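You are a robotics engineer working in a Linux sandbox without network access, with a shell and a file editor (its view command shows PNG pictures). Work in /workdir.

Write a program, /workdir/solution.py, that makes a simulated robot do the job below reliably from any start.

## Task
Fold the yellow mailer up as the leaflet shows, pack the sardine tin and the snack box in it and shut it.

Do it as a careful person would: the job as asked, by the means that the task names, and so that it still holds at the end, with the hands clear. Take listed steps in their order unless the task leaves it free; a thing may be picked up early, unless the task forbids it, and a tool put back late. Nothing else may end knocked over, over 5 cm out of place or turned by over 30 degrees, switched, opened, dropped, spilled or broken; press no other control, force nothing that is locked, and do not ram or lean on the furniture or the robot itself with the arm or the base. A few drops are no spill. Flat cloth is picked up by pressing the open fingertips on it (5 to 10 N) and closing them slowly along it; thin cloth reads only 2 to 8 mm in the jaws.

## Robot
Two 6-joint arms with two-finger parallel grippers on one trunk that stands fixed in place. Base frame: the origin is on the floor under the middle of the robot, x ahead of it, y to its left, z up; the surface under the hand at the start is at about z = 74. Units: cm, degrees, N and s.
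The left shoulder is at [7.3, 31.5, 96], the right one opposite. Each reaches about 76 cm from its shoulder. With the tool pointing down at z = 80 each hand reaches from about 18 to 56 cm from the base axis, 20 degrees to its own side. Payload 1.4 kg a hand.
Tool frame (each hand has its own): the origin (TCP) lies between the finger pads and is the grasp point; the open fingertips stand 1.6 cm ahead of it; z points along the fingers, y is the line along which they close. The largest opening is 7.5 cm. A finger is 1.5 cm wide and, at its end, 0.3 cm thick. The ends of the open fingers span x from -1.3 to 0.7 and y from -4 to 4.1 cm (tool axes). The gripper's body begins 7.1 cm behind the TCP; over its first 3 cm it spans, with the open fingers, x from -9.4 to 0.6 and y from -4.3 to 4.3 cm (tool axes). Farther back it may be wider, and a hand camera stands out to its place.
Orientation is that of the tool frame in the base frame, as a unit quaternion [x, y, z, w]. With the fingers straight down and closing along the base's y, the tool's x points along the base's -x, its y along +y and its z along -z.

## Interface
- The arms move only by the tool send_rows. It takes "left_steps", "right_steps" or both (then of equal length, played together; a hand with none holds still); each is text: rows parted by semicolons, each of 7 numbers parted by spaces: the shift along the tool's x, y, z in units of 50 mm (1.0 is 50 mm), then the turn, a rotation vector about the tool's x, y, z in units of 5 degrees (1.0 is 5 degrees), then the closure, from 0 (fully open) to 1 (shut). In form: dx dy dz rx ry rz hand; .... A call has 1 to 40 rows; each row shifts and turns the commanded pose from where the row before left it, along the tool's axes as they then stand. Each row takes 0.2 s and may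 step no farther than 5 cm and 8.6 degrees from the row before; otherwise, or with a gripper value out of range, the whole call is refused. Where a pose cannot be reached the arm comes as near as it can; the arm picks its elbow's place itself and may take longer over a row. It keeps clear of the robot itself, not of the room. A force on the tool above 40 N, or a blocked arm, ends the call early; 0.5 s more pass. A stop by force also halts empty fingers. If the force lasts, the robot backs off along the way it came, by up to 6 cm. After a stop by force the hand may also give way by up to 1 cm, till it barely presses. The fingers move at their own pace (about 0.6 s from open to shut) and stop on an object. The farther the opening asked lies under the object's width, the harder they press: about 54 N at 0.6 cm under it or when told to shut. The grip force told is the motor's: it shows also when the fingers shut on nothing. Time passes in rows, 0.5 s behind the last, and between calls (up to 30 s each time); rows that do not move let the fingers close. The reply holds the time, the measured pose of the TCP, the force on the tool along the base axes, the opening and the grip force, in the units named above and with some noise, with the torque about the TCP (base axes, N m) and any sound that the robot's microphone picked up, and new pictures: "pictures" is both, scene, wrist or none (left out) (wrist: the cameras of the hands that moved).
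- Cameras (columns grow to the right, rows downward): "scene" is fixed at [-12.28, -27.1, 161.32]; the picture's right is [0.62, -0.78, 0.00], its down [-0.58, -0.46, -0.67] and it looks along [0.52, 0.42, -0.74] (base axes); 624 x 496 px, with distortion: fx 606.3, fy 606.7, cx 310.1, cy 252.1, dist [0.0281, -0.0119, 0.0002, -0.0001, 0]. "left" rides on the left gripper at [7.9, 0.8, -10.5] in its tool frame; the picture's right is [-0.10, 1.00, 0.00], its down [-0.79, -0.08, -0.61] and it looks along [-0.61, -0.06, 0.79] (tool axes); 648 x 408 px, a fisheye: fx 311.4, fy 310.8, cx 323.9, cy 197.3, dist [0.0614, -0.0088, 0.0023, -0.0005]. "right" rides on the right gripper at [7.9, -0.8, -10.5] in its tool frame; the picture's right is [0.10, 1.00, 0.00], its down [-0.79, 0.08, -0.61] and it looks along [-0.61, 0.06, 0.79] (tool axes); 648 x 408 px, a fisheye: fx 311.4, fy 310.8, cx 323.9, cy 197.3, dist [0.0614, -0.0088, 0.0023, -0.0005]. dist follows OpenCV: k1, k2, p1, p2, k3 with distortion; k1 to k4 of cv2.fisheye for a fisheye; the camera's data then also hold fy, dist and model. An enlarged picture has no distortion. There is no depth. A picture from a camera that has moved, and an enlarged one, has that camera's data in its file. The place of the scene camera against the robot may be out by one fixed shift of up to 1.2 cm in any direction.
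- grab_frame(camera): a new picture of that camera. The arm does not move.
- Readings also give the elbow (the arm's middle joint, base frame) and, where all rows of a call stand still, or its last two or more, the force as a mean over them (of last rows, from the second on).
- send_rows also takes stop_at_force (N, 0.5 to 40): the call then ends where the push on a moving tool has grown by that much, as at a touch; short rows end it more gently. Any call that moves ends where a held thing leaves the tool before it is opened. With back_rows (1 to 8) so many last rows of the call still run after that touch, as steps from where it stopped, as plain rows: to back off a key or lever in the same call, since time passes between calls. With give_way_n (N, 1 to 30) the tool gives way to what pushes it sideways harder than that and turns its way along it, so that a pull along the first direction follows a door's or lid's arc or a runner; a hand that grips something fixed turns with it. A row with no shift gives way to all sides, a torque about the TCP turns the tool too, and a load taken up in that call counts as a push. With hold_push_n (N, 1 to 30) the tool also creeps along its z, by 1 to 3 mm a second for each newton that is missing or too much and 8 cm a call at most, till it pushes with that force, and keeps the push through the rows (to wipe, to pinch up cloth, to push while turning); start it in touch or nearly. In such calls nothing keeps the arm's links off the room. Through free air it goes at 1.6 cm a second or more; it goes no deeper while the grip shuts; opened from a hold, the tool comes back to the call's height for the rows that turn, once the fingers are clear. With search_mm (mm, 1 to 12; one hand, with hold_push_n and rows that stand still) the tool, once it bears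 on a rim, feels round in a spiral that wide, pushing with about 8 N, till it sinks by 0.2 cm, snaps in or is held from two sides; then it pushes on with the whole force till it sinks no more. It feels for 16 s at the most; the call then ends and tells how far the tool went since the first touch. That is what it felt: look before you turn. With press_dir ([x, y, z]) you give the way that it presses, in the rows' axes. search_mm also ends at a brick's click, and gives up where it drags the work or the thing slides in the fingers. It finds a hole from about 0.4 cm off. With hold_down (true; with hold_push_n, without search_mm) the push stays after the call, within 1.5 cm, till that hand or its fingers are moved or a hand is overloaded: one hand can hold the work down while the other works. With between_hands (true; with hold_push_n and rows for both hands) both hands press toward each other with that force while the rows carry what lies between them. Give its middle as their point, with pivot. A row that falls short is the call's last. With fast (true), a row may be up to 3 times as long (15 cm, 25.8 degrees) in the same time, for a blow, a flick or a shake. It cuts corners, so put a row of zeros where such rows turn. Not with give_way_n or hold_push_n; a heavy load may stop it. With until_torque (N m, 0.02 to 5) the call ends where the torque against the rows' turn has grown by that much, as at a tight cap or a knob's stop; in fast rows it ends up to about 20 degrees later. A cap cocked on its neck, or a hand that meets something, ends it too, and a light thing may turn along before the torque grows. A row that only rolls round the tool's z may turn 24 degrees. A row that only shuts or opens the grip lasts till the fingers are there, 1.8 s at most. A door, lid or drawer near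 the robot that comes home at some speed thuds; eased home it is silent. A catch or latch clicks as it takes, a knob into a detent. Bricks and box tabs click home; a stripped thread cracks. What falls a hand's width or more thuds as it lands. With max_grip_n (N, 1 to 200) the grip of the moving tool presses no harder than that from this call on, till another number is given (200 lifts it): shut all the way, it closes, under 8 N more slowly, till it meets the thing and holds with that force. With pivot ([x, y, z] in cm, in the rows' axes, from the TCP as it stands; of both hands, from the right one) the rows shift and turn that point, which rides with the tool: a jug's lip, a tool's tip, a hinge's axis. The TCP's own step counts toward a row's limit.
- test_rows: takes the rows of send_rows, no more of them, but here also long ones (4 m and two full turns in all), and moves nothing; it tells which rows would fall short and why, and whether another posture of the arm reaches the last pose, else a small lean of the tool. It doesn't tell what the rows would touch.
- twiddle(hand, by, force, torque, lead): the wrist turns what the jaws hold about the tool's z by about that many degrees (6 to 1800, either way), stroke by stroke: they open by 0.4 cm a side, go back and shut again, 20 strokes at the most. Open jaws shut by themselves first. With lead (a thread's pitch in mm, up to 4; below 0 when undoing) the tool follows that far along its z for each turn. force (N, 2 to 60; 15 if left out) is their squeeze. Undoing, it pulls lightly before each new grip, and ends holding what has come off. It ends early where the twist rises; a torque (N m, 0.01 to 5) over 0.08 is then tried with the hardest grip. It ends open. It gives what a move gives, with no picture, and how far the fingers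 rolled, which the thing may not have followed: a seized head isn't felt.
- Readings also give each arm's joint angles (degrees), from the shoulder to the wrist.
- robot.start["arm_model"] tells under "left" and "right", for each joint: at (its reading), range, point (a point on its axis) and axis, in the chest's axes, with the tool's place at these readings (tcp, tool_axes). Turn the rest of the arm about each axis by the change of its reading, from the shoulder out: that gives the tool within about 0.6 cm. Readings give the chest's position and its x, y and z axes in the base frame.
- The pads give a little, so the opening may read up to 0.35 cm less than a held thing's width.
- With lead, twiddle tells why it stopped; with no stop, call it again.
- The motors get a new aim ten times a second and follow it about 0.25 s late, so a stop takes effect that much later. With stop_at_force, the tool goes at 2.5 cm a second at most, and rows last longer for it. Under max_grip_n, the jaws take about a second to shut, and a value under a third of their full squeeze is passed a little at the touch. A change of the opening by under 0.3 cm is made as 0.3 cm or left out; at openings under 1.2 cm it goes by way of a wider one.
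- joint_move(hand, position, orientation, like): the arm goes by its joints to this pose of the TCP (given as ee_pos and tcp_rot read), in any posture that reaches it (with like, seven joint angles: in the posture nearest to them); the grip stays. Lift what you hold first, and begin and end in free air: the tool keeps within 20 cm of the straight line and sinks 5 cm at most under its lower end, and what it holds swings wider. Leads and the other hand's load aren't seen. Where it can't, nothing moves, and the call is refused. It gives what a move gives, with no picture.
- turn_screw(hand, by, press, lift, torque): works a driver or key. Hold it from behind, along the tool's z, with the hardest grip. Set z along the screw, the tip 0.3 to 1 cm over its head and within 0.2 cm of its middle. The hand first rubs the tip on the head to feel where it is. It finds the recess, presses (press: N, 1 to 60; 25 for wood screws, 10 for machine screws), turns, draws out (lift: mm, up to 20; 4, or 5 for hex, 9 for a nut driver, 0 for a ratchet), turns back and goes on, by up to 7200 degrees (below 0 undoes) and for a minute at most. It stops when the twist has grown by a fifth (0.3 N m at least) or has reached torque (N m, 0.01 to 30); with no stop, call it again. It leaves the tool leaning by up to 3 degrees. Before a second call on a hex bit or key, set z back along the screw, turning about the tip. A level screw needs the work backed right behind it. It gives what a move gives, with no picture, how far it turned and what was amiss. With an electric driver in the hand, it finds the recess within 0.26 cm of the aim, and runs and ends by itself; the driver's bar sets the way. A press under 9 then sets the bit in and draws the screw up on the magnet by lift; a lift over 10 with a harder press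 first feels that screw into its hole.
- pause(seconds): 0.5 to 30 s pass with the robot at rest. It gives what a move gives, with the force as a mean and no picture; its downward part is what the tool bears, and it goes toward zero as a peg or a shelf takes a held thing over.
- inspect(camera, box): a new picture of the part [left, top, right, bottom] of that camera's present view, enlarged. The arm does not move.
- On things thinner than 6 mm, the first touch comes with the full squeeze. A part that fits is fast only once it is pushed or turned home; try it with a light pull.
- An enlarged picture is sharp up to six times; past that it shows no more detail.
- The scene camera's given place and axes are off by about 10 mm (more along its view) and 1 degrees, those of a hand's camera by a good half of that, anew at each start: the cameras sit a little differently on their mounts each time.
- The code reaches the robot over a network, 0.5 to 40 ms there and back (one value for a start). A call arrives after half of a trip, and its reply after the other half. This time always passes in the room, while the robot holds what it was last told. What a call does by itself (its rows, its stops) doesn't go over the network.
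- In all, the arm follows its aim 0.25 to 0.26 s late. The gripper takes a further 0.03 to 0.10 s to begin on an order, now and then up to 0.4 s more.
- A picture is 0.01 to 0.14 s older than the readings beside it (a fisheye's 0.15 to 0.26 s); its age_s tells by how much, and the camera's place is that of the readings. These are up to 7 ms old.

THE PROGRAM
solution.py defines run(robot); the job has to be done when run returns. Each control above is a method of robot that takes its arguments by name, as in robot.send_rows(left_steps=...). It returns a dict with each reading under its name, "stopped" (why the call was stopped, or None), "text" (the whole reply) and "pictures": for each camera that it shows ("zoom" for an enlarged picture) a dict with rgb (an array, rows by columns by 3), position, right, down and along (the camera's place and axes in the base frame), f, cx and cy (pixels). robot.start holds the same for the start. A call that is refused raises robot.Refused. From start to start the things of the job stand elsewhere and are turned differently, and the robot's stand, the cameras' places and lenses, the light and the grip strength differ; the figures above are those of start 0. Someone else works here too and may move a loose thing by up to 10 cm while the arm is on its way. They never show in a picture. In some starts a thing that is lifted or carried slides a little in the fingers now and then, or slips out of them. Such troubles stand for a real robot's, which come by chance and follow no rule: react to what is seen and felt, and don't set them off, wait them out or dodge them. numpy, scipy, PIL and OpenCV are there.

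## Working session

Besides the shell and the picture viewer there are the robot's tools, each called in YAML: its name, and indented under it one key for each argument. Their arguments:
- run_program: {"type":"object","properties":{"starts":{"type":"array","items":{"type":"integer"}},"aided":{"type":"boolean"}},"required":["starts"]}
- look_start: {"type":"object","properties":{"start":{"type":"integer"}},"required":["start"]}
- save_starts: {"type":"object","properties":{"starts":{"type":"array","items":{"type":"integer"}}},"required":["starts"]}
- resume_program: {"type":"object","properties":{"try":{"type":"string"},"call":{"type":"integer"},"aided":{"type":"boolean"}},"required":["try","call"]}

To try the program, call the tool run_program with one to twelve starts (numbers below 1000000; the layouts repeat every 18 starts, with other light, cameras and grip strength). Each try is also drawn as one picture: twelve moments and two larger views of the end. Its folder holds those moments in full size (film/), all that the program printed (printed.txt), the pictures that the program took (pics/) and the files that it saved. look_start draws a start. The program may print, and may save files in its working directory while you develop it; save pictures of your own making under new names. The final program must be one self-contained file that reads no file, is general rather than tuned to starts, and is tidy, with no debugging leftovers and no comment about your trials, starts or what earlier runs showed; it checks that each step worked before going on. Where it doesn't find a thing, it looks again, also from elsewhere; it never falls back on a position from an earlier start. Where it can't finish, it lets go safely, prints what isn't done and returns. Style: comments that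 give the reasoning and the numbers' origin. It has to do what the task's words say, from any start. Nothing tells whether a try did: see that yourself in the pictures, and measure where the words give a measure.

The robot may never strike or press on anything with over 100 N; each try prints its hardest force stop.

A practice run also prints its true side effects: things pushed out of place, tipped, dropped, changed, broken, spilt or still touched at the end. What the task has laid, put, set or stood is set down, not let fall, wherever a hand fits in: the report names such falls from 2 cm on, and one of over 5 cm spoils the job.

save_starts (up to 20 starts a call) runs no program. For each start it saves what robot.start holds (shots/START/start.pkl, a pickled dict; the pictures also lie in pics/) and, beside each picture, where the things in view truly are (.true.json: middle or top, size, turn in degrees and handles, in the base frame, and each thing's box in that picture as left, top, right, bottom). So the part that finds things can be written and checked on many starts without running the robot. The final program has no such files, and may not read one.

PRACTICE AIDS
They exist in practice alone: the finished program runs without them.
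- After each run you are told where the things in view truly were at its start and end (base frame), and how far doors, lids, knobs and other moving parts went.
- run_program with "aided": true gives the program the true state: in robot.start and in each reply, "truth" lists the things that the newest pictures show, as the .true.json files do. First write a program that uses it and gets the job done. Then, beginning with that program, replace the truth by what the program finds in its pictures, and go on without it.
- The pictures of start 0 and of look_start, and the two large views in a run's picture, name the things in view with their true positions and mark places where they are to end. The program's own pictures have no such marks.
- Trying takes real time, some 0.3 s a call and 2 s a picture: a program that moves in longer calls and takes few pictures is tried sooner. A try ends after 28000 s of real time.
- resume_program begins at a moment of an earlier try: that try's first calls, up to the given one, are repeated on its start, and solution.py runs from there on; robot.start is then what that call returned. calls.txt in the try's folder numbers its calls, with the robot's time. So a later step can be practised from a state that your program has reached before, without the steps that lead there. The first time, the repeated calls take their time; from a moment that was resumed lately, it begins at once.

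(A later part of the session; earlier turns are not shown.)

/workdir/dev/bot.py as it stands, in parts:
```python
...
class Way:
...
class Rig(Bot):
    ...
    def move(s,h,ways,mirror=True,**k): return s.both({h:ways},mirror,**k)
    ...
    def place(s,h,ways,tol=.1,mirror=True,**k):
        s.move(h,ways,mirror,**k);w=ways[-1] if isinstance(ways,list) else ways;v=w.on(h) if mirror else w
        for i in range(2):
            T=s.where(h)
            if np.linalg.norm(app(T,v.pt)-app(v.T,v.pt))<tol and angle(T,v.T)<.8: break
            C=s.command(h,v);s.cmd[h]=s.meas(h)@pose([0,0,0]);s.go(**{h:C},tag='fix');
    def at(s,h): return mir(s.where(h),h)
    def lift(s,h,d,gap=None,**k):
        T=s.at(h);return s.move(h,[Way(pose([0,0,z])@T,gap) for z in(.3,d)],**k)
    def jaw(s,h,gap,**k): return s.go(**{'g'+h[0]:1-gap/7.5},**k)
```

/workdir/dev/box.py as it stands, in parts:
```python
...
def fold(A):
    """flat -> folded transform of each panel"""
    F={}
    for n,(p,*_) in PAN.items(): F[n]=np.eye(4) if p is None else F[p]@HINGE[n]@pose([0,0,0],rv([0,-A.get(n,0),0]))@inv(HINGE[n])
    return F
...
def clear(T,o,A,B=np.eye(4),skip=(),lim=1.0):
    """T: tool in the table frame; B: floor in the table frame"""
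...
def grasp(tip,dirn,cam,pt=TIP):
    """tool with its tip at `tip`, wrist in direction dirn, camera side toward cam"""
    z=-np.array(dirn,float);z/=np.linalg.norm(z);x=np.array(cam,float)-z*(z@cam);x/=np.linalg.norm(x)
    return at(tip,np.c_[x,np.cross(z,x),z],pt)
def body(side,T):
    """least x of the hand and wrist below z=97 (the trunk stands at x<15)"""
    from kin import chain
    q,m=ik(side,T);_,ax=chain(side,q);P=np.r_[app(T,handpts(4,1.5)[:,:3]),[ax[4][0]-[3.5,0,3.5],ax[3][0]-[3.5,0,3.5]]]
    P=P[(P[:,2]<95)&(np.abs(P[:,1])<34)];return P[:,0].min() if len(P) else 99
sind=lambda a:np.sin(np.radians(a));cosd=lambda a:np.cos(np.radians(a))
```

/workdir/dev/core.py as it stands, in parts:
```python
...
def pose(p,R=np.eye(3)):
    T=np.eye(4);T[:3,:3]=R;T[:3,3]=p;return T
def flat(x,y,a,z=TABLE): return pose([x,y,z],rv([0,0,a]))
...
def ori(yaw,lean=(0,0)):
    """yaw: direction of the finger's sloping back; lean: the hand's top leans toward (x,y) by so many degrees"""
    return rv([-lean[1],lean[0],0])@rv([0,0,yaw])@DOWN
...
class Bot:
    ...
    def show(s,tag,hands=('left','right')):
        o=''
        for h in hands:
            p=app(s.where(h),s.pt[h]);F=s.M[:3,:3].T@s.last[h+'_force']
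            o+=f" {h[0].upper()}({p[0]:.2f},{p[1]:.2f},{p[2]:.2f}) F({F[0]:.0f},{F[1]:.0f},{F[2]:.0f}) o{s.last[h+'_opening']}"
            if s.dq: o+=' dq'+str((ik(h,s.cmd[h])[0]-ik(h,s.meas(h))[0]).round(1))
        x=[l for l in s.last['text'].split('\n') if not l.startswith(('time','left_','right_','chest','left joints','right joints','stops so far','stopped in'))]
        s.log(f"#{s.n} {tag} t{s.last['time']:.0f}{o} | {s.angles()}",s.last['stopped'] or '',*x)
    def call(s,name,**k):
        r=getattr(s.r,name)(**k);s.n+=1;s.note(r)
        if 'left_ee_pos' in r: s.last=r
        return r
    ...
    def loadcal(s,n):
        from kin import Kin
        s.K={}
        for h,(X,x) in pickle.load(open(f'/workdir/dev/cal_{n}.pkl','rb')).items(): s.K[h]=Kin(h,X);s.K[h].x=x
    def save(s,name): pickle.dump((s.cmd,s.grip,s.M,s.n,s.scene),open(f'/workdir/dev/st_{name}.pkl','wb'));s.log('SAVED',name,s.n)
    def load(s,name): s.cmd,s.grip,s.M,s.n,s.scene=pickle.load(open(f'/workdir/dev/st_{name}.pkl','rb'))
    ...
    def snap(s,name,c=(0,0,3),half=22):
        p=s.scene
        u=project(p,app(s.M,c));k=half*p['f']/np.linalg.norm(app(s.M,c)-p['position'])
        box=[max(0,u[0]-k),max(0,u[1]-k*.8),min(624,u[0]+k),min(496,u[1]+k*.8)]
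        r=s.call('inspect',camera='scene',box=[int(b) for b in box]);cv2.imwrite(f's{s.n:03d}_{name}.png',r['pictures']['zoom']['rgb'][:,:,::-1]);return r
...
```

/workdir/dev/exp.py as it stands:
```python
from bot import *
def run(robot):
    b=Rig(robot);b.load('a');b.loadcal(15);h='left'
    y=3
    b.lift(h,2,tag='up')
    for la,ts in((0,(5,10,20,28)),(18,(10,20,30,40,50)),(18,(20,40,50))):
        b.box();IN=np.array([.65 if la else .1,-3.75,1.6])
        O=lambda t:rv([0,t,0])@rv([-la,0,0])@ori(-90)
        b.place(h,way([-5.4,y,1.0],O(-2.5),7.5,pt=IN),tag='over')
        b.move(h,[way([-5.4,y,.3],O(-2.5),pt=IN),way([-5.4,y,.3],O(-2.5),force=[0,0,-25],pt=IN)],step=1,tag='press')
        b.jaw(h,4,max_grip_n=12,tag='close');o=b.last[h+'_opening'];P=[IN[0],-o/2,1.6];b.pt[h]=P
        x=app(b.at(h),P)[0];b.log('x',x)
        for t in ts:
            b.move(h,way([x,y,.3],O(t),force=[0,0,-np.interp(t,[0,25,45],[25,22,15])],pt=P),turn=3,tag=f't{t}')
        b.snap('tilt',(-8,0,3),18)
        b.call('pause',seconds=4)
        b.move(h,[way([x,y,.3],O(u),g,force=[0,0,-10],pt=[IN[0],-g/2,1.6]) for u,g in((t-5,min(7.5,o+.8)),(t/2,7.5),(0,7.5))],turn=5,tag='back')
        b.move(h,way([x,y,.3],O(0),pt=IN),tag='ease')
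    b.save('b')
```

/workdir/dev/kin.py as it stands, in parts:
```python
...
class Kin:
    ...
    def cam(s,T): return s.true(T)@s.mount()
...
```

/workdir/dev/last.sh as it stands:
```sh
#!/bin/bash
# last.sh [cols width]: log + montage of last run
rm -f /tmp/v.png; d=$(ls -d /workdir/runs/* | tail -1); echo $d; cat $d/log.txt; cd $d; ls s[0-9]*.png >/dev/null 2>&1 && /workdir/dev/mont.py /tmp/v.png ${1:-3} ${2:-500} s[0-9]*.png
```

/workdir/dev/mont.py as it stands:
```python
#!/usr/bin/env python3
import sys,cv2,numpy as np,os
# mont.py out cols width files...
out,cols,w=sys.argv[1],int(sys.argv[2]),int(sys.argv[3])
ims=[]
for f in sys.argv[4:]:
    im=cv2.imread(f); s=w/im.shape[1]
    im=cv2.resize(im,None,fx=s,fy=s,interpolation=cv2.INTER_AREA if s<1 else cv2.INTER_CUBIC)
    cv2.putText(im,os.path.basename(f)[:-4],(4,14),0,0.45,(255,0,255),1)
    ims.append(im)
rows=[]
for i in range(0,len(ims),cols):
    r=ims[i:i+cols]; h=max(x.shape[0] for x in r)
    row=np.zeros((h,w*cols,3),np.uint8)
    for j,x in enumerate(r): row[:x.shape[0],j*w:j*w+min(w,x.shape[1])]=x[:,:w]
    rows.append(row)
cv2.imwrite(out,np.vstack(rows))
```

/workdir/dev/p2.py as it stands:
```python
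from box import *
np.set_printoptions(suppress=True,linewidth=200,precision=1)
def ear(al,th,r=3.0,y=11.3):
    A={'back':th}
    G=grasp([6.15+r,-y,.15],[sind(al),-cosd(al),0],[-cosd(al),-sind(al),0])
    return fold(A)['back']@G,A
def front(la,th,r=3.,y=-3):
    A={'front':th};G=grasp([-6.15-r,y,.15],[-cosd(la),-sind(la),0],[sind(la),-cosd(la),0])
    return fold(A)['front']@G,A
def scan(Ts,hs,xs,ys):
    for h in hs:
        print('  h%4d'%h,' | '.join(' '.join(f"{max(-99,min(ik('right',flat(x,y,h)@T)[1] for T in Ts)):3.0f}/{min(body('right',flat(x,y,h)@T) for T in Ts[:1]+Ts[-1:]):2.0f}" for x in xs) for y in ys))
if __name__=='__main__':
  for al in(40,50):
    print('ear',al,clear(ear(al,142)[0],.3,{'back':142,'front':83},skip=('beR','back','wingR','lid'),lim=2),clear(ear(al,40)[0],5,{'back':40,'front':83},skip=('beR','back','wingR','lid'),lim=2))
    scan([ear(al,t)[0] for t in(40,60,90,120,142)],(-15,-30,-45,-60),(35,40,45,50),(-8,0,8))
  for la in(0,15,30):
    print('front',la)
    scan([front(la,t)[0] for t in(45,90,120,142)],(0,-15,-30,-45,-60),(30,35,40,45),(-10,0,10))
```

resume_program:
  try: "030_start15"
  call: 12
  aided: true

```text
start 15: the program ran to its end; ended at 72 s after 34 calls; force stops 1, the hardest at 45 N; side effects: mailer is still touched; picture: runs/032_start15/film.png
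truly, at the start (base frame, cm): yellow mailer middle [41.2, 0.2, 74.1], turned -81.0 degrees; sardine tin middle [54.1, 31.5, 75.0], turned -29.0 degrees; yellow mailer inside top [41.6, 0.2, 74.3], turned -81.0 degrees; snack box middle [59.5, -28.3, 75.0], turned 142.0 degrees; saltine stack middle [50.2, 48.2, 78.3], turned -83.0 degrees; tomato paste can middle [50.2, 57.0, 78.3], turned -83.0 degrees; saltine stack middle [59.0, 57.0, 78.3], turned -97.0 degrees; salsa jar middle [59.0, 48.2, 78.0], turned -97.0 degrees; drying sachet pack middle [54.2, -51.0, 79.2], turned -83.0 degrees; storage caddy middle [56.2, 74.5, 77.0], turned -90.0 degrees; yellow mailer left inner wall middle [38.1, 20.4, 74.1], turned to 0.0 degrees (shut 90.0, open 0.0); tomato paste can middle [67.8, 48.2, 78.3], turned -97.0 degrees; salsa jar middle [67.8, 57.0, 78.0], turned -83.0 degrees; yellow mailer right inner wall middle [44.4, -20.0, 74.1], turned to 0.0 degrees (shut 90.0, open 0.0); yellow mailer left wall top middle [38.6, 17.0, 74.1], turned to 0.0 degrees (shut 90.0, open 0.0); yellow mailer right front ear middle [34.1, -13.8, 74.1], turned to -0.0 degrees (shut 90.0, open 0.0)
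truly, at the end (base frame, cm): yellow mailer middle [42.4, -0.2, 74.1], turned -79.0 degrees; yellow mailer inside top [42.7, -0.1, 74.3], turned -79.0 degrees; snack box middle [59.5, -28.3, 75.0], turned 142.0 degrees; yellow mailer front wall middle [33.2, -1.9, 74.2], turned to 0.0 degrees (shut 90.0, open 0.0); yellow mailer left outer wall middle [39.8, 13.1, 74.2], turned to 0.0 degrees (shut 90.0, open 0.0); yellow mailer back wall middle [51.5, 1.6, 74.1], turned to -0.0 degrees (shut 90.0, open 0.0); yellow mailer left front ear middle [30.9, 10.6, 74.2], turned to 0.0 degrees (shut 90.0, open 0.0); yellow mailer left wall top middle [39.1, 16.5, 74.2], turned to 0.0 degrees (shut 90.0, open 0.0); yellow mailer left back ear middle [48.9, 14.1, 74.2], turned to 0.0 degrees (shut 90.0, open 0.0); yellow mailer right outer wall middle [44.9, -13.4, 74.2], turned to 0.0 degrees (shut 90.0, open 0.0); yellow mailer right front ear middle [35.8, -14.4, 74.2], turned to 0.0 degrees (shut 90.0, open 0.0); yellow mailer left inner wall middle [38.5, 19.9, 74.2], turned to 0.0 degrees (shut 90.0, open 0.0); yellow mailer right back ear middle [53.8, -10.9, 74.2], turned to 0.0 degrees (shut 90.0, open 0.0); yellow mailer right wall top middle [45.6, -16.8, 74.2], turned to 0.0 degrees (shut 90.0, open 0.0); yellow mailer lid middle [60.5, 3.4, 74.1], turned to 0.0 degrees (shut 90.0, open 0.0); yellow mailer left lid wing middle [58.4, 14.7, 74.2], turned to 0.0 degrees (shut 90.0, open 0.0)
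truly, parts that move: yellow mailer left inner wall turns from 90 (shut) to 0 (open) degrees: 0 at the start, 0 to 0 on the way, 0 at the end; yellow mailer right inner wall turns from 90 (shut) to 0 (open) degrees: 0 at the start, 0 to 0 on the way, 0 at the end; yellow mailer left wall top turns from 90 (shut) to 0 (open) degrees: 0 at the start, 0 to 0 on the way, 0 at the end; yellow mailer right front ear turns from 90 (shut) to 0 (open) degrees: -0 at the start, -0 to -0 on the way, 0 at the end; yellow mailer front wall turns from 90 (shut) to 0 (open) degrees: 0 at the start, 0 to 0.1 on the way, 0 at the end; yellow mailer left outer wall turns from 90 (shut) to 0 (open) degrees: 0 at the start, 0 to 0.1 on the way, 0 at the end; yellow mailer back wall turns from 90 (shut) to 0 (open) degrees: 0 at the start, 0 to 0 on the way, -0 at the end; yellow mailer left front ear turns from 90 (shut) to 0 (open) degrees: 0 at the start, 0 to 0 on the way, 0 at the end
```

```bash
cd /workdir/dev && ./last.sh 3 450
```

```text
/workdir/runs/032_start15
#13 up t19 L(-1.78,3.00,2.41) F(1,-1,-2) o7.5 |  M=[38.7, -0.6, 74.2],12,t0 
#14 over t20 L(-5.37,2.56,1.68) F(3,-4,0) o7.5 |  M=[38.7, -0.6, 74.2],12,t0 
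#15 fix t21 L(-5.59,3.17,0.71) F(2,-3,-1) o7.5 |  M=[38.7, -0.6, 74.2],12,t0 
#16 fix t22 L(-5.36,3.03,1.00) F(-4,6,0) o7.5 |  M=[38.7, -0.6, 74.2],12,t0 
#17 press t24 L(-5.66,3.31,0.16) F(-1,0,27) o7.5 |  M=[38.7, -0.6, 74.2],12,t0 
#18 close t27 L(-7.09,3.36,0.18) F(-3,-1,27) o4.15 |  M=[38.8, -0.5, 74.1],12,t0 
x -5.41883374390852
#19 t5 t28 L(-5.12,3.47,0.24) F(-6,1,26) o4.06 |  M=[38.8, -0.5, 74.1],12,t0 
#20 t10 t29 L(-5.20,3.53,0.62) F(-6,2,27) o4.03 |  M=[38.8, -0.5, 74.1],12,t0 
#21 t20 t30 L(-5.24,3.55,1.47) F(-6,2,28) o4.0 |  M=[38.8, -0.5, 74.1],12,t0 
#22 t28 t31 L(-5.12,3.47,2.17) F(-1,-3,29) o3.97 |  M=[38.8, -0.5, 74.1],12,t0 
#25 back t37 L(-7.50,3.29,0.78) F(-3,-3,11) o7.47 |  M=[39.7, -0.3, 74.1],12,t0 
#26 ease t38 L(-5.96,3.37,0.81) F(-2,2,-0) o7.5 |  M=[40.0, -0.2, 74.2],11,t0 
#27 over t39 L(-5.27,3.16,0.69) F(1,-2,-1) o7.5 |  M=[40.1, -0.2, 74.2],11,t0 
#28 fix t40 L(-5.38,2.98,1.06) F(3,-5,-1) o7.5 |  M=[40.1, -0.2, 74.2],11,t0 
#29 press t42 L(-6.06,3.13,-0.04) F(-1,-1,26) o7.5 |  M=[40.1, -0.2, 74.2],11,t0 
#30 close t46 L(-7.33,3.18,0.02) F(-4,-1,26) o4.03 |  M=[40.3, -0.1, 74.1],11,t0 
x -5.593181068112928
#31 t10 t47 L(-5.30,3.44,0.34) F(-3,-1,28) o3.84 |  M=[40.3, -0.1, 74.1],11,t0 
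#32 t20 t48 L(-5.42,3.39,1.22) F(-5,0,30) o4.0 |  M=[40.3, -0.1, 74.1],11,t0 
#33 t30 t50 L(-5.30,3.21,2.12) F(-4,3,30) o3.97 |  M=[40.3, -0.1, 74.1],11,t0 
#34 t40 t51 L(-4.98,2.96,2.97) F(-1,3,27) o3.97 |  M=[40.3, -0.1, 74.1],11,t0 
#35 t50 t52 L(-3.74,2.40,3.43) F(2,-1,1) o3.78 |  M=[40.4, -0.3, 74.1],11,t0 stopped in row 4 (left hand): the force on the tool passed its limit at 45 N (the readings are from after the stop); the commanded pose is now the measured one
#38 back t59 L(-7.24,3.02,0.34) F(-6,-1,17) o7.44 |  M=[41.3, -0.2, 74.1],11,t0 
#39 ease t60 L(-5.69,2.66,0.43) F(1,-1,3) o7.5 |  M=[41.9, -0.2, 74.2],11,t0 
#40 over t61 L(-5.25,3.05,0.45) F(-4,5,3) o7.5 |  M=[42.2, -0.2, 74.2],11,t0 
#41 fix t62 L(-4.85,2.72,0.93) F(1,-3,-1) o7.5 |  M=[42.3, -0.2, 74.2],11,t0 
#42 fix t62 L(-5.28,3.03,0.78) F(-2,1,1) o7.5 |  M=[42.3, -0.2, 74.2],11,t0 
#43 press t65 L(-5.95,2.98,-0.08) F(0,-1,26) o7.5 |  M=[42.3, -0.2, 74.2],11,t0 
#44 close t68 L(-7.26,3.19,-0.10) F(-3,-1,27) o4.15 |  M=[42.4, -0.2, 74.1],11,t0 
x -5.587083568703695
#45 t20 t70 L(-5.38,3.37,1.08) F(-4,1,29) o3.97 |  M=[42.4, -0.2, 74.1],11,t0 
#46 t40 t72 L(-4.85,2.87,2.96) F(-3,4,27) o3.94 |  M=[42.4, -0.2, 74.1],11,t0 
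recent call last):
  File "solution.py", line 5, in run
    try: exp.run(robot)
         ~~~~~~~^^^^^^^
  File "/workdir/dev/exp.py", line 14, in run
    b.move(h,way([x,y,.3],O(t),force=[0,0,-np.interp(t,[0,25,45],[25,22,15])],pt=P),turn=3,tag=f't{t}')
    ~~~~~~^^^^^^^^^^^^^^^^^^^^^^^^^^^^^^^^^^^^^^^^^^^^^^^^^^^^^^^^^^^^^^^^^^^^^^^^^^^^^^^^^^^^^^^^^^^^^
  File "/workdir/dev/bot.py", line 24, in move
    def move(s,h,ways,mirror=True,**k): return s.both({h:ways},mirror,**k)
                                               ~~~~~~^^^^^^^^^^^^^^^^^^^^^
  File "/workdir/dev/bot.py", line 30, in both
    return s.go(**a,**k)
           ~~~~^^^^^^^^^
  File "/workdir/dev/core.py", line 69, in go
    if m<0.5: raise Exception(f'LIMIT {h} {tag} {q.round()} {m:.0f}')
              ^^^^^^^^^^^^^^^^^^^^^^^^^^^^^^^^^^^^^^^^^^^^^^^^^^^^^^^
Exception: LIMIT left t50 [-30.  99.  14.  87. -35.  57.] -46
```

```bash
cd /workdir/dev && sed -i "s/,-3.75,1.6/,3.75,1.6/; s/-o\/2,1.6/o\/2,1.6/; s/-g\/2,1.6/g\/2,1.6/; s/(18,/(20,/g; s/40,50)/40,48)/g; s/b.jaw(h,4,/b.jaw(h,2,/" exp.py && sed -i "s/s.move(h,ways,mirror,\*\*k);w=/s.move(h,ways,mirror,still=2,**k);w=/" bot.py && echo ok
```

```text
ok
```

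resume_program:
  try: "030_start15"
  call: 12
  aided: true

```text
start 15: the program ran to its end; ended at 88 s after 38 calls; force stops 0; side effects: mailer is still touched; picture: runs/033_start15/film.png
truly, at the start (base frame, cm): yellow mailer middle [41.2, 0.2, 74.1], turned -81.0 degrees; sardine tin middle [54.1, 31.5, 75.0], turned -29.0 degrees; yellow mailer inside top [41.6, 0.2, 74.3], turned -81.0 degrees; snack box middle [59.5, -28.3, 75.0], turned 142.0 degrees; saltine stack middle [50.2, 48.2, 78.3], turned -83.0 degrees; tomato paste can middle [50.2, 57.0, 78.3], turned -83.0 degrees; saltine stack middle [59.0, 57.0, 78.3], turned -97.0 degrees; salsa jar middle [59.0, 48.2, 78.0], turned -97.0 degrees; drying sachet pack middle [54.2, -51.0, 79.2], turned -83.0 degrees; storage caddy middle [56.2, 74.5, 77.0], turned -90.0 degrees; yellow mailer left inner wall middle [38.1, 20.4, 74.1], turned to 0.0 degrees (shut 90.0, open 0.0); tomato paste can middle [67.8, 48.2, 78.3], turned -97.0 degrees; salsa jar middle [67.8, 57.0, 78.0], turned -83.0 degrees; yellow mailer right inner wall middle [44.4, -20.0, 74.1], turned to 0.0 degrees (shut 90.0, open 0.0); yellow mailer left wall top middle [38.6, 17.0, 74.1], turned to 0.0 degrees (shut 90.0, open 0.0); yellow mailer right front ear middle [34.1, -13.8, 74.1], turned to -0.0 degrees (shut 90.0, open 0.0)
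truly, at the end (base frame, cm): yellow mailer middle [38.3, -0.5, 74.2], turned -78.0 degrees; sardine tin middle [54.1, 31.5, 75.0], turned -29.0 degrees; yellow mailer inside top [38.7, -0.4, 74.3], turned -78.0 degrees; snack box middle [59.5, -28.3, 75.0], turned 142.0 degrees; yellow mailer front wall middle [31.0, -2.0, 77.0], turned to 65.2 degrees (shut 90.0, open 0.0); yellow mailer left front ear middle [28.3, 10.4, 76.9], turned to 0.0 degrees (shut 90.0, open 0.0); yellow mailer left outer wall middle [35.4, 12.7, 74.2], turned to 0.1 degrees (shut 90.0, open 0.0); yellow mailer right front ear middle [33.7, -14.5, 76.9], turned to 0.0 degrees (shut 90.0, open 0.0); yellow mailer left wall top middle [34.7, 16.1, 74.2], turned to -0.0 degrees (shut 90.0, open 0.0); yellow mailer right outer wall middle [41.1, -13.7, 74.2], turned to 0.1 degrees (shut 90.0, open 0.0); yellow mailer back wall middle [47.4, 1.5, 74.2], turned to -0.0 degrees (shut 90.0, open 0.0); yellow mailer left inner wall middle [34.0, 19.5, 74.2], turned to -0.0 degrees (shut 90.0, open 0.0); yellow mailer left back ear middle [44.5, 13.9, 74.2], turned to 0.0 degrees (shut 90.0, open 0.0); yellow mailer right wall top middle [41.9, -17.1, 74.2], turned to -0.0 degrees (shut 90.0, open 0.0); drying sachet pack middle [54.2, -51.0, 79.2], turned -83.0 degrees; yellow mailer right back ear middle [49.9, -11.0, 74.2], turned to 0.0 degrees (shut 90.0, open 0.0)
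truly, parts that move: yellow mailer left inner wall turns from 90 (shut) to 0 (open) degrees: 0 at the start, 0 to 0 on the way, -0 at the end; yellow mailer right inner wall turns from 90 (shut) to 0 (open) degrees: 0 at the start, 0 to 0 on the way, 0 at the end; yellow mailer left wall top turns from 90 (shut) to 0 (open) degrees: 0 at the start, 0 to 0 on the way, -0 at the end; yellow mailer right front ear turns from 90 (shut) to 0 (open) degrees: -0 at the start, -0 to -0 on the way, 0 at the end; yellow mailer front wall turns from 90 (shut) to 0 (open) degrees: 0 at the start, 0 to 114.5 on the way, 65.2 at the end; yellow mailer left outer wall turns from 90 (shut) to 0 (open) degrees: 0 at the start, 0 to 0.1 on the way, 0.1 at the end; yellow mailer back wall turns from 90 (shut) to 0 (open) degrees: 0 at the start, 0 to 0 on the way, -0 at the end; yellow mailer left front ear turns from 90 (shut) to 0 (open) degrees: 0 at the start, 0 to 0 on the way, 0 at the end
```

```bash
cd /workdir/dev && ./last.sh 3 450
```

```text
/workdir/runs/033_start15
#13 up t20 L(-1.85,3.06,2.40) F(1,-2,-1) o7.5 |  M=[38.7, -0.6, 74.2],12,t0 
#14 over t21 L(-5.44,2.88,1.09) F(-0,-1,-0) o7.5 |  M=[38.7, -0.6, 74.2],12,t0 
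#15 fix t22 L(-5.44,2.88,0.99) F(2,-0,1) o7.5 |  M=[38.7, -0.6, 74.2],12,t0 
#16 fix t22 L(-5.36,3.14,1.02) F(-2,4,1) o7.5 |  M=[38.7, -0.6, 74.2],12,t0 
#17 press t25 L(-5.23,3.50,0.22) F(0,-0,27) o7.5 |  M=[38.7, -0.6, 74.2],12,t0 
#18 close t30 L(-4.97,3.56,0.22) F(0,-1,26) o6.82 |  M=[38.6, -0.6, 74.2],12,t0 
x -5.305669750322728
#19 t5 t31 L(-5.37,3.44,0.20) F(-1,-0,25) o6.79 | FW=8 M=[38.6, -0.6, 74.1],12,t0 
#20 t10 t32 L(-5.50,3.47,0.19) F(-4,0,24) o6.76 | FW=13 M=[38.6, -0.6, 74.1],12,t0 
#21 t20 t33 L(-5.75,3.46,0.26) F(-2,1,23) o6.7 | FW=24 M=[38.6, -0.6, 74.1],12,t0 
#22 t28 t34 L(-5.88,3.42,0.32) F(-3,0,21) o6.51 | FW=32 M=[38.6, -0.6, 74.1],12,t0 
#25 back t41 L(-5.74,3.12,0.38) F(0,-2,11) o7.5 | FW=14 M=[38.6, -0.6, 74.2],12,t0 
#26 ease t42 L(-5.39,3.20,0.66) F(-0,2,-0) o7.5 | FW=14 M=[38.6, -0.6, 74.2],12,t0 
#27 over t43 L(-5.35,3.01,1.07) F(3,-5,-3) o7.5 | FW=14 M=[38.6, -0.6, 74.1],12,t0 
#28 press t47 L(-5.82,3.47,-0.18) F(1,-1,25) o7.5 | FW=14 M=[38.6, -0.6, 74.2],12,t0 
#29 close t52 L(-5.65,3.43,-0.11) F(0,-2,24) o6.23 | FW=14 M=[38.5, -0.6, 74.2],12,t0 
x -6.282991930255465
#30 t10 t53 L(-6.37,3.51,-0.04) F(-2,1,24) o6.2 | FW=25 M=[38.5, -0.6, 74.2],12,t0 
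#31 t20 t54 L(-6.48,3.45,0.09) F(-1,-1,24) o5.83 | FW=34 M=[38.5, -0.5, 74.2],12,t0 
#32 t30 t56 L(-6.52,3.29,0.31) F(-2,-4,21) o5.77 | FW=44 M=[38.5, -0.5, 74.1],12,t0 
#33 t40 t57 L(-6.52,3.31,0.43) F(-4,2,18) o5.74 | FW=54 M=[38.5, -0.5, 74.1],12,t0 
#34 t48 t58 L(-6.45,3.29,0.52) F(-3,1,16) o5.74 | FW=63 M=[38.5, -0.5, 74.1],12,t0 
#37 back t65 L(-6.39,3.35,0.40) F(2,-1,10) o7.47 | FW=30 M=[38.5, -0.5, 74.2],12,t0 
#38 ease t66 L(-6.17,3.34,0.54) F(-2,4,1) o7.47 | FW=30 M=[38.5, -0.5, 74.2],12,t0 
#39 over t67 L(-5.33,3.15,0.91) F(1,-1,-2) o7.47 | FW=30 M=[38.5, -0.5, 74.2],12,t0 
#40 fix t67 L(-5.32,2.94,1.12) F(1,-1,0) o7.47 | FW=30 M=[38.5, -0.5, 74.2],12,t0 
#41 fix t68 L(-5.47,2.96,1.17) F(1,-0,-0) o7.47 | FW=30 M=[38.5, -0.5, 74.2],12,t0 
#42 press t71 L(-5.83,3.49,-0.14) F(1,-1,25) o7.47 | FW=30 M=[38.5, -0.5, 74.2],12,t0 
#43 close t77 L(-4.82,3.38,0.12) F(3,-1,24) o4.28 | FW=46 M=[38.2, -0.5, 74.2],12,t0 
x -6.42703630490442
#44 t20 t78 L(-6.04,3.45,0.03) F(-2,-0,24) o3.19 | FW=78 M=[38.2, -0.5, 74.1],12,t0 
#45 t40 t80 L(-5.71,3.41,-0.21) F(-2,2,15) o1.95 | FW=107 M=[38.2, -0.5, 74.1],12,t0 
#46 t48 t81 L(-5.81,3.36,-0.22) F(-4,2,15) o1.98 | FW=114 M=[38.2, -0.5, 74.1],12,t0 
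#49 back t88 L(-6.26,3.25,0.36) F(1,-2,11) o7.5 | FW=65 M=[38.3, -0.5, 74.2],12,t0 
#50 ease t88 L(-6.26,3.36,0.54) F(2,-3,1) o7.5 | FW=65 M=[38.3, -0.5, 74.2],12,t0 
SAVED b 50
```

```bash
cd /workdir/dev
cat > p3.py <<'E'
from box import *
from p2 import scan
def ear(al,th,ep,r=3.0,y=12.):
    A={'back':th,'beR':ep,'wingR':ep*.85,'front':85}
    G=grasp([6.15+r,-y,.15],[sind(al),-cosd(al),0],[-cosd(al),-sind(al),0])
    return fold(A)['beR']@G,A
for al,r,y in((25,3,11.8),(32,3.3,12.3),(38,3.3,13)):
    print('al',al)
    K=[(40,20),(65,10),(90,0),(115,-12),(142,-20)]
    for k in K:
        T,A=ear(al,*k,r,y);print('  ',k,clear(T,.3,A,skip=('beR','back','wingR','lid'),lim=2.5))
    scan([ear(al,*k,r,y)[0] for k in K],(0,-15,-30,-45),(35,40,45,50),(-8,0,8))
E
python3 p3.py
```

```text
al 25
   (40, 20) {'table': '2.0@-h0x1', 'outR': '2.3@-h0x1', 'wingR': '1.0@bh9x-9'}
   (65, 10) {'table': '0.0@ch12x10', 'outR': '2.3@-h0x1', 'wingR': '1.0@bh9x-9'}
   (90, 0) {'table': '-0.6@ch12x10', 'outR': '2.3@+h0x1', 'wingR': '1.0@bh9x-9'}
   (115, -12) {'table': '0.3@ch12x10', 'outR': '2.1@+h0x1', 'wingR': '1.0@bh9x-9'}
   (142, -20) {'table': '1.9@+h0x1', 'floor': '2.4@+h0x1', 'feR': '2.4@+h6x-9', 'outR': '1.6@+h0x1', 'wingR': '0.9@bh9x-9'}
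  h   0 -27/28 -24/33 -23/38 -68/43 |   3/26   1/31  -2/36 -53/41 |  23/25  19/30   3/35 -48/40
  h -15   3/19   5/24   6/29   7/34 |  13/18  24/23  24/28  22/33 |  20/18  30/23  33/28  33/33
  h -30  -3/11   9/16  20/21  29/26 |  -7/12  10/16  23/21  33/26 |   8/13  17/17  26/22  35/27
  h -45 -52/ 7 -15/11   5/16  18/21 | -14/ 8   2/12  12/17  22/21 |   1/10  11/14  20/18  28/22
al 32
   (40, 20) {'table': '2.3@-h0x1', 'wingR': '0.2@bh9x-9'}
   (65, 10) {'table': '2.0@ch12x10', 'wingR': '0.2@bh9x-9'}
   (90, 0) {'table': '1.5@ch12x10', 'wingR': '0.2@bh9x-9'}
   (115, -12) {'table': '2.3@ch12x10', 'outR': '2.4@+h0x1', 'wingR': '0.2@bh9x-9'}
   (142, -20) {'table': '2.3@+h0x1', 'feR': '2.1@+h6x-9', 'outR': '2.0@+h0x1', 'wingR': '0.2@bh9x-9'}
  h   0 -15/26 -14/30 -42/35 -91/40 |  10/23   8/29 -31/34 -82/39 |  26/23  21/28 -30/33 -81/38
  h -15   9/17  12/22  12/27  -7/32 |  10/16  21/21  27/26  12/31 |  19/17  29/21  34/26  17/31
  h -30  -6/10   6/15  18/20  29/25 |   2/11  12/16  22/20  33/25 |  16/12  23/17  32/21  39/26
  h -45 -33/ 7  -4/11  10/16  20/21 |   0/ 9  10/12  19/17  28/21 |  12/ 9  21/13  30/18  39/22
al 38
   (40, 20) {'wingR': '0.1@bh9x-9'}
   (65, 10) {'wingR': '0.1@bh9x-9'}
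   (90, 0) {'wingR': '0.1@bh9x-9'}
   (115, -12) {'wingR': '0.1@bh9x-9'}
   (142, -20) {'feR': '1.9@+h6x-9', 'outR': '2.2@+h0x1', 'wingR': '0.1@bh9x-9'}
  h   0  -8/23 -17/28 -57/33 -99/38 |  14/22  -6/27 -50/32 -99/37 |  28/22  -3/27 -53/32 -99/37
  h -15   6/16  16/21  11/26 -28/31 |   9/15  20/20  28/25 -13/30 |  19/16  28/21  35/25  -8/30
  h -30  -6/10   5/15  16/20  28/25 |   3/11  12/15  22/20  33/25 |  17/12  24/16  33/21  39/25
  h -45 -10/ 7   0/11  10/16  21/21 |   3/ 9  12/13  21/17  30/21 |  15/10  24/14  33/18  43/22
```

```bash
cd /workdir/dev && cat > p4.py <<'E'
from bot import *
P=np.load('true_pose.npy')
O=lambda t,la:rv([0,t,0])@rv([-la,0,0])@ori(-90)
def m(h,M,T): return ik(h,M@mir(T,h))[1]
for n,(x,y,a) in enumerate(P):
    M=flat(x,y,np.degrees(a));o=f'{n:2d} {x:.0f},{y:.0f},{np.degrees(a):.0f}\t'
    for h in('left','right'):
        o+=' | '+h[0]
        for y0 in(3,7):
            o+=f'  y{y0}:'
            for t,la in((28,0),(50,10),(50,20),(50,30)):
                o+=f"{max(-99,min(m(h,M,at([-6,y0,-3],O(u,la),[.65,3,1.6])) for u in(-3,t))):4.0f}"
        o+=f" b{body(h,M@mir(at([-5.4,5,0],O(-3,10),[.1,3.75,1.6]),h)):.0f}"
    print(o)
E
python3 p4.py
```

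```text
 0 29,13,-27	 | l  y3:  21  13  12  12  y7:  18  12  11   5 b15 | r  y3:  21  37  38  40  y7:  39  37  37  39 b11
 1 33,-6,-6	 | l  y3:  19 -11   6  20  y7:  25  -2   9  19 b19 | r  y3:  37  17  26  24  y7:  41  19  25  17 b18
 2 28,-6,15	 | l  y3:  36  33  35  33  y7:  43  38  35  32 b13 | r  y3:  36  13  17  17  y7:  29  14  17  15 b14
 3 29,-4,11	 | l  y3:  37  29  36  32  y7:  43  33  37  29 b14 | r  y3:  37  13  19  20  y7:  35  14  18  16 b14
 4 34,-0,2	 | l  y3:  28   6  18  30  y7:  32  10  19  29 b20 | r  y3:  27   2  12  22  y7:  31   5  13  20 b20
 5 33,-17,-37	 | l  y3: -47 -99 -99 -95  y7: -32 -99 -99 -89 b20 | r  y3:  45  33  22  12  y7:  34  24  13   3 b14
 6 42,3,36	 | l  y3:  31  29  35  33  y7:  39  34  35  32 b23 | r  y3:  -3 -75 -74 -72  y7:  -1 -74 -76 -76 b29
 7 41,-11,-32	 | l  y3: -41 -99 -99 -99  y7: -29 -99 -99 -98 b27 | r  y3:  36  22  37  32  y7:  41  25  35  25 b22
 8 35,9,-22	 | l  y3:  30  -2  -1  -0  y7:  31  -2  -2  -3 b21 | r  y3:  21  22  35  34  y7:  32  30  35  33 b18
 9 36,10,-12	 | l  y3:  31   1   3   6  y7:  33   2   3   4 b22 | r  y3:  -1 -16  23  32  y7:  21   6  28  32 b21
10 30,2,30	 | l  y3:  51  38  35  34  y7:  57  38  35  24 b11 | r  y3:  24  -9  -5  -1  y7:  26  -7  -5  -3 b16
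11 45,16,-46	 | l  y3:  -3 -32 -35 -39  y7:  -9 -32 -43 -60 b34 | r  y3: -99 -67 -23  20  y7: -72 -28  15  46 b25
12 34,-1,23	 | l  y3:  38  33  35  32  y7:  44  37  36  32 b16 | r  y3:  24 -10  -6  -2  y7:  26  -8  -6  -4 b20
13 43,5,-25	 | l  y3:  12 -34 -32 -32  y7:  13 -32 -32 -33 b29 | r  y3:  -4 -14  28  32  y7:  21  10  33  32 b25
14 42,-25,9	 | l  y3: -99 -99 -99 -74  y7: -99 -99 -92 -45 b27 | r  y3:  29  -7  -9 -11  y7:  23  -8 -12 -16 b28
15 41,0,9	 | l  y3:  16 -18   4  21  y7:  22  -5   8  20 b26 | r  y3:   9 -32 -24 -17  y7:  14 -27 -26 -12 b27
16 32,8,-26	 | l  y3:  33   3   4   5  y7:  30   3   3   2 b18 | r  y3:  33  37  36  36  y7:  42  38  36  35 b14
17 42,-6,-33	 | l  y3: -15 -92 -88 -82  y7: -15 -88 -86 -83 b29 | r  y3:  31  21  36  32  y7:  37  26  37  32 b23
```

```bash
cd /workdir/dev && cat > st.py <<'E'
from bot import *
def wallgrip(th,la=20,y=5,r=2.4,gap=None,force=None,B=np.eye(4),back=0):
    d=np.array([-cosd(la),sind(la),0]);G=grasp(np.array([-6.15-r,y,.15])+back*d,d,[sind(la),cosd(la),0])
    return Way(B@fold({'front':th})['front']@G,gap,force)
def tilt(phi,lift=0): return pose([-6.15,0,.15+lift],rv([0,-phi,0]))@pose([6.15,0,-.15])
def eargrip(th,ep,phi,gap=None,force=None,back=0,al=29,r=3.2,y=12.3):
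    d=np.array([sind(al),cosd(al),0]);G=grasp(np.array([6.15+r,y,.15])+back*d,d,[-cosd(al),sind(al),0])
    return Way(tilt(phi)@fold({'back':th,'beL':ep})['beL']@G,gap,force)
E
cat > exp.py <<'E'
from st import *
def run(robot):
    b=Rig(robot);b.load('b');b.loadcal(15);h='left';g='right';b.box()
    b.lift(h,2,tag='up')
    b.place(h,wallgrip(82,gap=7.5),tag='over')
    b.jaw(h,0,max_grip_n=200,tag='close')
    for t in(100,120,135,143): b.move(h,wallgrip(t,force=[0,0,-6]),step=1.5,turn=4,tag=f't{t}')
    b.snap('tilt',(-4,0,3),18)
    b.call('pause',seconds=25);b.show('held')
    b.move(h,[wallgrip(t) for t in(120,100,85)],turn=5,tag='back')
    M0=b.M;M1=flat(40,2,-18)
    b.move(h,wallgrip(60,B=pose([0,0,3])),tag='lift')
    b.M=M1
    b.move(h,wallgrip(60,B=pose([0,0,3])),tag='carry',step=2,turn=4)
    b.place(h,wallgrip(60),tag='down')
    b.snap('pres',(5,0,5),28);b.cam(h,'l');b.save('c')
    for n,t in b.now.items():
        if n in('back wall','lid','right back ear','yellow mailer'): b.log(n,app(inv(b.M),t['centre']).round(2))
    b.move(g,[eargrip(0,15,20,7.5,back=14)],tag='near');b.cam(g,'r');b.snap('near',(5,0,5),28)
E
echo
```

```text
(no output)
```

resume_program:
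  try: "033_start15"
  call: 50
  aided: true

```text
start 15: the program ran to its end; ended at 133 s after 18 calls; force stops 0; side effects: mailer front is still touched; picture: runs/034_start15/film.png
truly, at the start (base frame, cm): yellow mailer middle [41.2, 0.2, 74.1], turned -81.0 degrees; sardine tin middle [54.1, 31.5, 75.0], turned -29.0 degrees; yellow mailer inside top [41.6, 0.2, 74.3], turned -81.0 degrees; snack box middle [59.5, -28.3, 75.0], turned 142.0 degrees; saltine stack middle [50.2, 48.2, 78.3], turned -83.0 degrees; tomato paste can middle [50.2, 57.0, 78.3], turned -83.0 degrees; saltine stack middle [59.0, 57.0, 78.3], turned -97.0 degrees; salsa jar middle [59.0, 48.2, 78.0], turned -97.0 degrees; drying sachet pack middle [54.2, -51.0, 79.2], turned -83.0 degrees; storage caddy middle [56.2, 74.5, 77.0], turned -90.0 degrees; yellow mailer left inner wall middle [38.1, 20.4, 74.1], turned to 0.0 degrees (shut 90.0, open 0.0); tomato paste can middle [67.8, 48.2, 78.3], turned -97.0 degrees; salsa jar middle [67.8, 57.0, 78.0], turned -83.0 degrees; yellow mailer right inner wall middle [44.4, -20.0, 74.1], turned to 0.0 degrees (shut 90.0, open 0.0); yellow mailer left wall top middle [38.6, 17.0, 74.1], turned to 0.0 degrees (shut 90.0, open 0.0); yellow mailer right front ear middle [34.1, -13.8, 74.1], turned to -0.0 degrees (shut 90.0, open 0.0)
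truly, at the end (base frame, cm): yellow mailer middle [40.3, 1.8, 74.2], turned -108.0 degrees; sardine tin middle [54.1, 31.5, 75.0], turned -29.0 degrees; yellow mailer inside top [40.7, 1.7, 74.3], turned -108.0 degrees; snack box middle [59.5, -28.3, 75.0], turned 142.0 degrees; yellow mailer front wall middle [32.9, 4.2, 76.8], turned to 59.4 degrees (shut 90.0, open 0.0); yellow mailer left front ear middle [36.8, 16.3, 76.7], turned to -1.1 degrees (shut 90.0, open 0.0); yellow mailer left outer wall middle [44.4, 14.7, 74.2], turned to 0.1 degrees (shut 90.0, open 0.0); yellow mailer left wall top middle [45.5, 18.0, 74.2], turned to 0.0 degrees (shut 90.0, open 0.0); yellow mailer left inner wall middle [46.5, 21.3, 74.2], turned to -0.0 degrees (shut 90.0, open 0.0); yellow mailer right front ear middle [29.1, -8.0, 76.7], turned to -1.1 degrees (shut 90.0, open 0.0); yellow mailer back wall middle [49.2, -1.0, 74.2], turned to -0.1 degrees (shut 90.0, open 0.0); yellow mailer left back ear middle [52.9, 11.2, 74.2], turned to 0.1 degrees (shut 90.0, open 0.0); yellow mailer right outer wall middle [36.2, -11.1, 74.2], turned to 0.6 degrees (shut 90.0, open 0.0); drying sachet pack middle [54.2, -51.0, 79.2], turned -83.0 degrees; yellow mailer right wall top middle [35.2, -14.4, 74.2], turned to 0.0 degrees (shut 90.0, open 0.0); yellow mailer right back ear middle [45.2, -13.1, 74.2], turned to 0.7 degrees (shut 90.0, open 0.0)
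truly, parts that move: yellow mailer left inner wall turns from 90 (shut) to 0 (open) degrees: 0 at the start, 0 to 0 on the way, -0 at the end; yellow mailer right inner wall turns from 90 (shut) to 0 (open) degrees: 0 at the start, 0 to 0 on the way, 0 at the end; yellow mailer left wall top turns from 90 (shut) to 0 (open) degrees: 0 at the start, 0 to 0 on the way, 0 at the end; yellow mailer right front ear turns from 90 (shut) to 0 (open) degrees: -0 at the start, -8.8 to -0 on the way, -1.1 at the end; yellow mailer front wall turns from 90 (shut) to 0 (open) degrees: 0 at the start, 0 to 140.5 on the way, 59.4 at the end; yellow mailer left outer wall turns from 90 (shut) to 0 (open) degrees: 0 at the start, 0 to 0.1 on the way, 0.1 at the end; yellow mailer back wall turns from 90 (shut) to 0 (open) degrees: 0 at the start, -0.1 to 0.1 on the way, -0.1 at the end; yellow mailer left front ear turns from 90 (shut) to 0 (open) degrees: 0 at the start, -8.8 to 0 on the way, -1.1 at the end
```

```bash
cd /workdir/dev && ./last.sh 3 500
```

```text
/workdir/runs/034_start15
#51 up t90 L(-9.88,2.99,2.75) F(0,0,-1) o7.5 | FW=65 M=[38.3, -0.5, 74.2],12,t0 
#52 over t91 L(-6.67,5.11,2.53) F(-0,-2,-1) o7.5 | FW=65 M=[38.3, -0.5, 74.2],12,t0 
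#53 fix t92 L(-6.49,5.06,2.54) F(-1,1,1) o7.5 | FW=65 M=[38.3, -0.5, 74.2],12,t0 
#54 close t93 L(-6.02,4.73,2.82) F(-0,-0,0) o0.22 | FW=81 M=[38.8, -0.5, 74.2],13,t0 
#55 t100 t94 L(-5.38,4.61,2.68) F(-1,-1,5) o0.22 | FW=98 M=[38.7, -0.6, 74.1],12,t0 
#56 t120 t96 L(-4.70,4.60,2.39) F(-3,2,6) o0.22 | FW=119 M=[38.7, -0.6, 74.1],12,t0 
#57 t135 t97 L(-4.18,4.66,2.06) F(-4,3,8) o0.22 | FW=134 M=[38.6, -0.6, 74.1],12,t0 
#58 t143 t98 L(-3.79,4.73,1.90) F(-8,4,9) o0.22 | FW=140 LFE=-4 RFE=-4 M=[38.8, -0.6, 74.1],11,t0 
#60 held t124 L(-3.76,4.74,1.88) F(-2,-0,7) o0.22 R(-4.07,-37.53,18.06) F(-0,-0,0) o7.5 | FW=140 LFE=-9 RFE=-9 M=[38.8, -0.6, 74.1],11,t0 
#61 back t127 L(-6.19,4.65,2.82) F(2,-4,-0) o0.22 | FW=85 LFE=-1 RFE=-1 M=[38.6, -0.6, 74.2],12,t0 
#62 lift t128 L(-7.50,5.25,4.97) F(1,-2,-1) o0.22 | FW=57 LFE=-1 RFE=-1 M=[38.1, 0.0, 76.1],12,t4 
#63 carry t130 L(-7.59,5.09,5.07) F(4,-4,-2) o0.22 | FW=57 LFE=-1 RFE=-1 M=[39.9, 2.3, 76.2],-17,t4 
#64 down t132 L(-7.37,4.92,2.48) F(-0,-1,2) o0.22 | FW=60 LFE=-1 RFE=-1 M=[40.1, 2.0, 74.2],-17,t0 
#65 fix t132 L(-7.15,4.73,2.42) F(-2,1,4) o0.22 | FW=60 LFE=-1 RFE=-1 M=[40.3, 1.8, 74.2],-18,t0 
#66 fix t133 L(-7.12,4.74,2.42) F(-2,2,4) o0.22 | FW=59 LFE=-1 RFE=-1 M=[40.3, 1.8, 74.2],-18,t0 
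SAVED c 68
yellow mailer [ 0.35 -0.1   0.2 ]
back wall [ 9.68 -0.01  0.2 ]
right back ear [  9.61 -12.75   0.2 ]
Traceback (most recent call last):
  File "solution.py", line 5, in run
    try: exp.run(robot)
         ~~~~~~~^^^^^^^
  File "/workdir/dev/exp.py", line 19, in run
    b.move(g,[eargrip(0,15,20,7.5,back=14)],tag='near');b.cam(g,'r');b.snap('near',(5,0,5),28)
    ~~~~~~^^^^^^^^^^^^^^^^^^^^^^^^^^^^^^^^^^^^^^^^^^^^^
  File "/workdir/dev/bot.py", line 24, in move
    def move(s,h,ways,mirror=True,**k): return s.both({h:ways},mirror,**k)
                                               ~~~~~~^^^^^^^^^^^^^^^^^^^^^
  File "/workdir/dev/bot.py", line 30, in both
    return s.go(**a,**k)
           ~~~~^^^^^^^^^
  File "/workdir/dev/core.py", line 69, in go
    if m<0.5: raise Exception(f'LIMIT {h} {tag} {q.round()} {m:.0f}')
              ^^^^^^^^^^^^^^^^^^^^^^^^^^^^^^^^^^^^^^^^^^^^^^^^^^^^^^^
Exception: LIMIT right near [-15.  70.  49. 101.  62. -53.] -13
```

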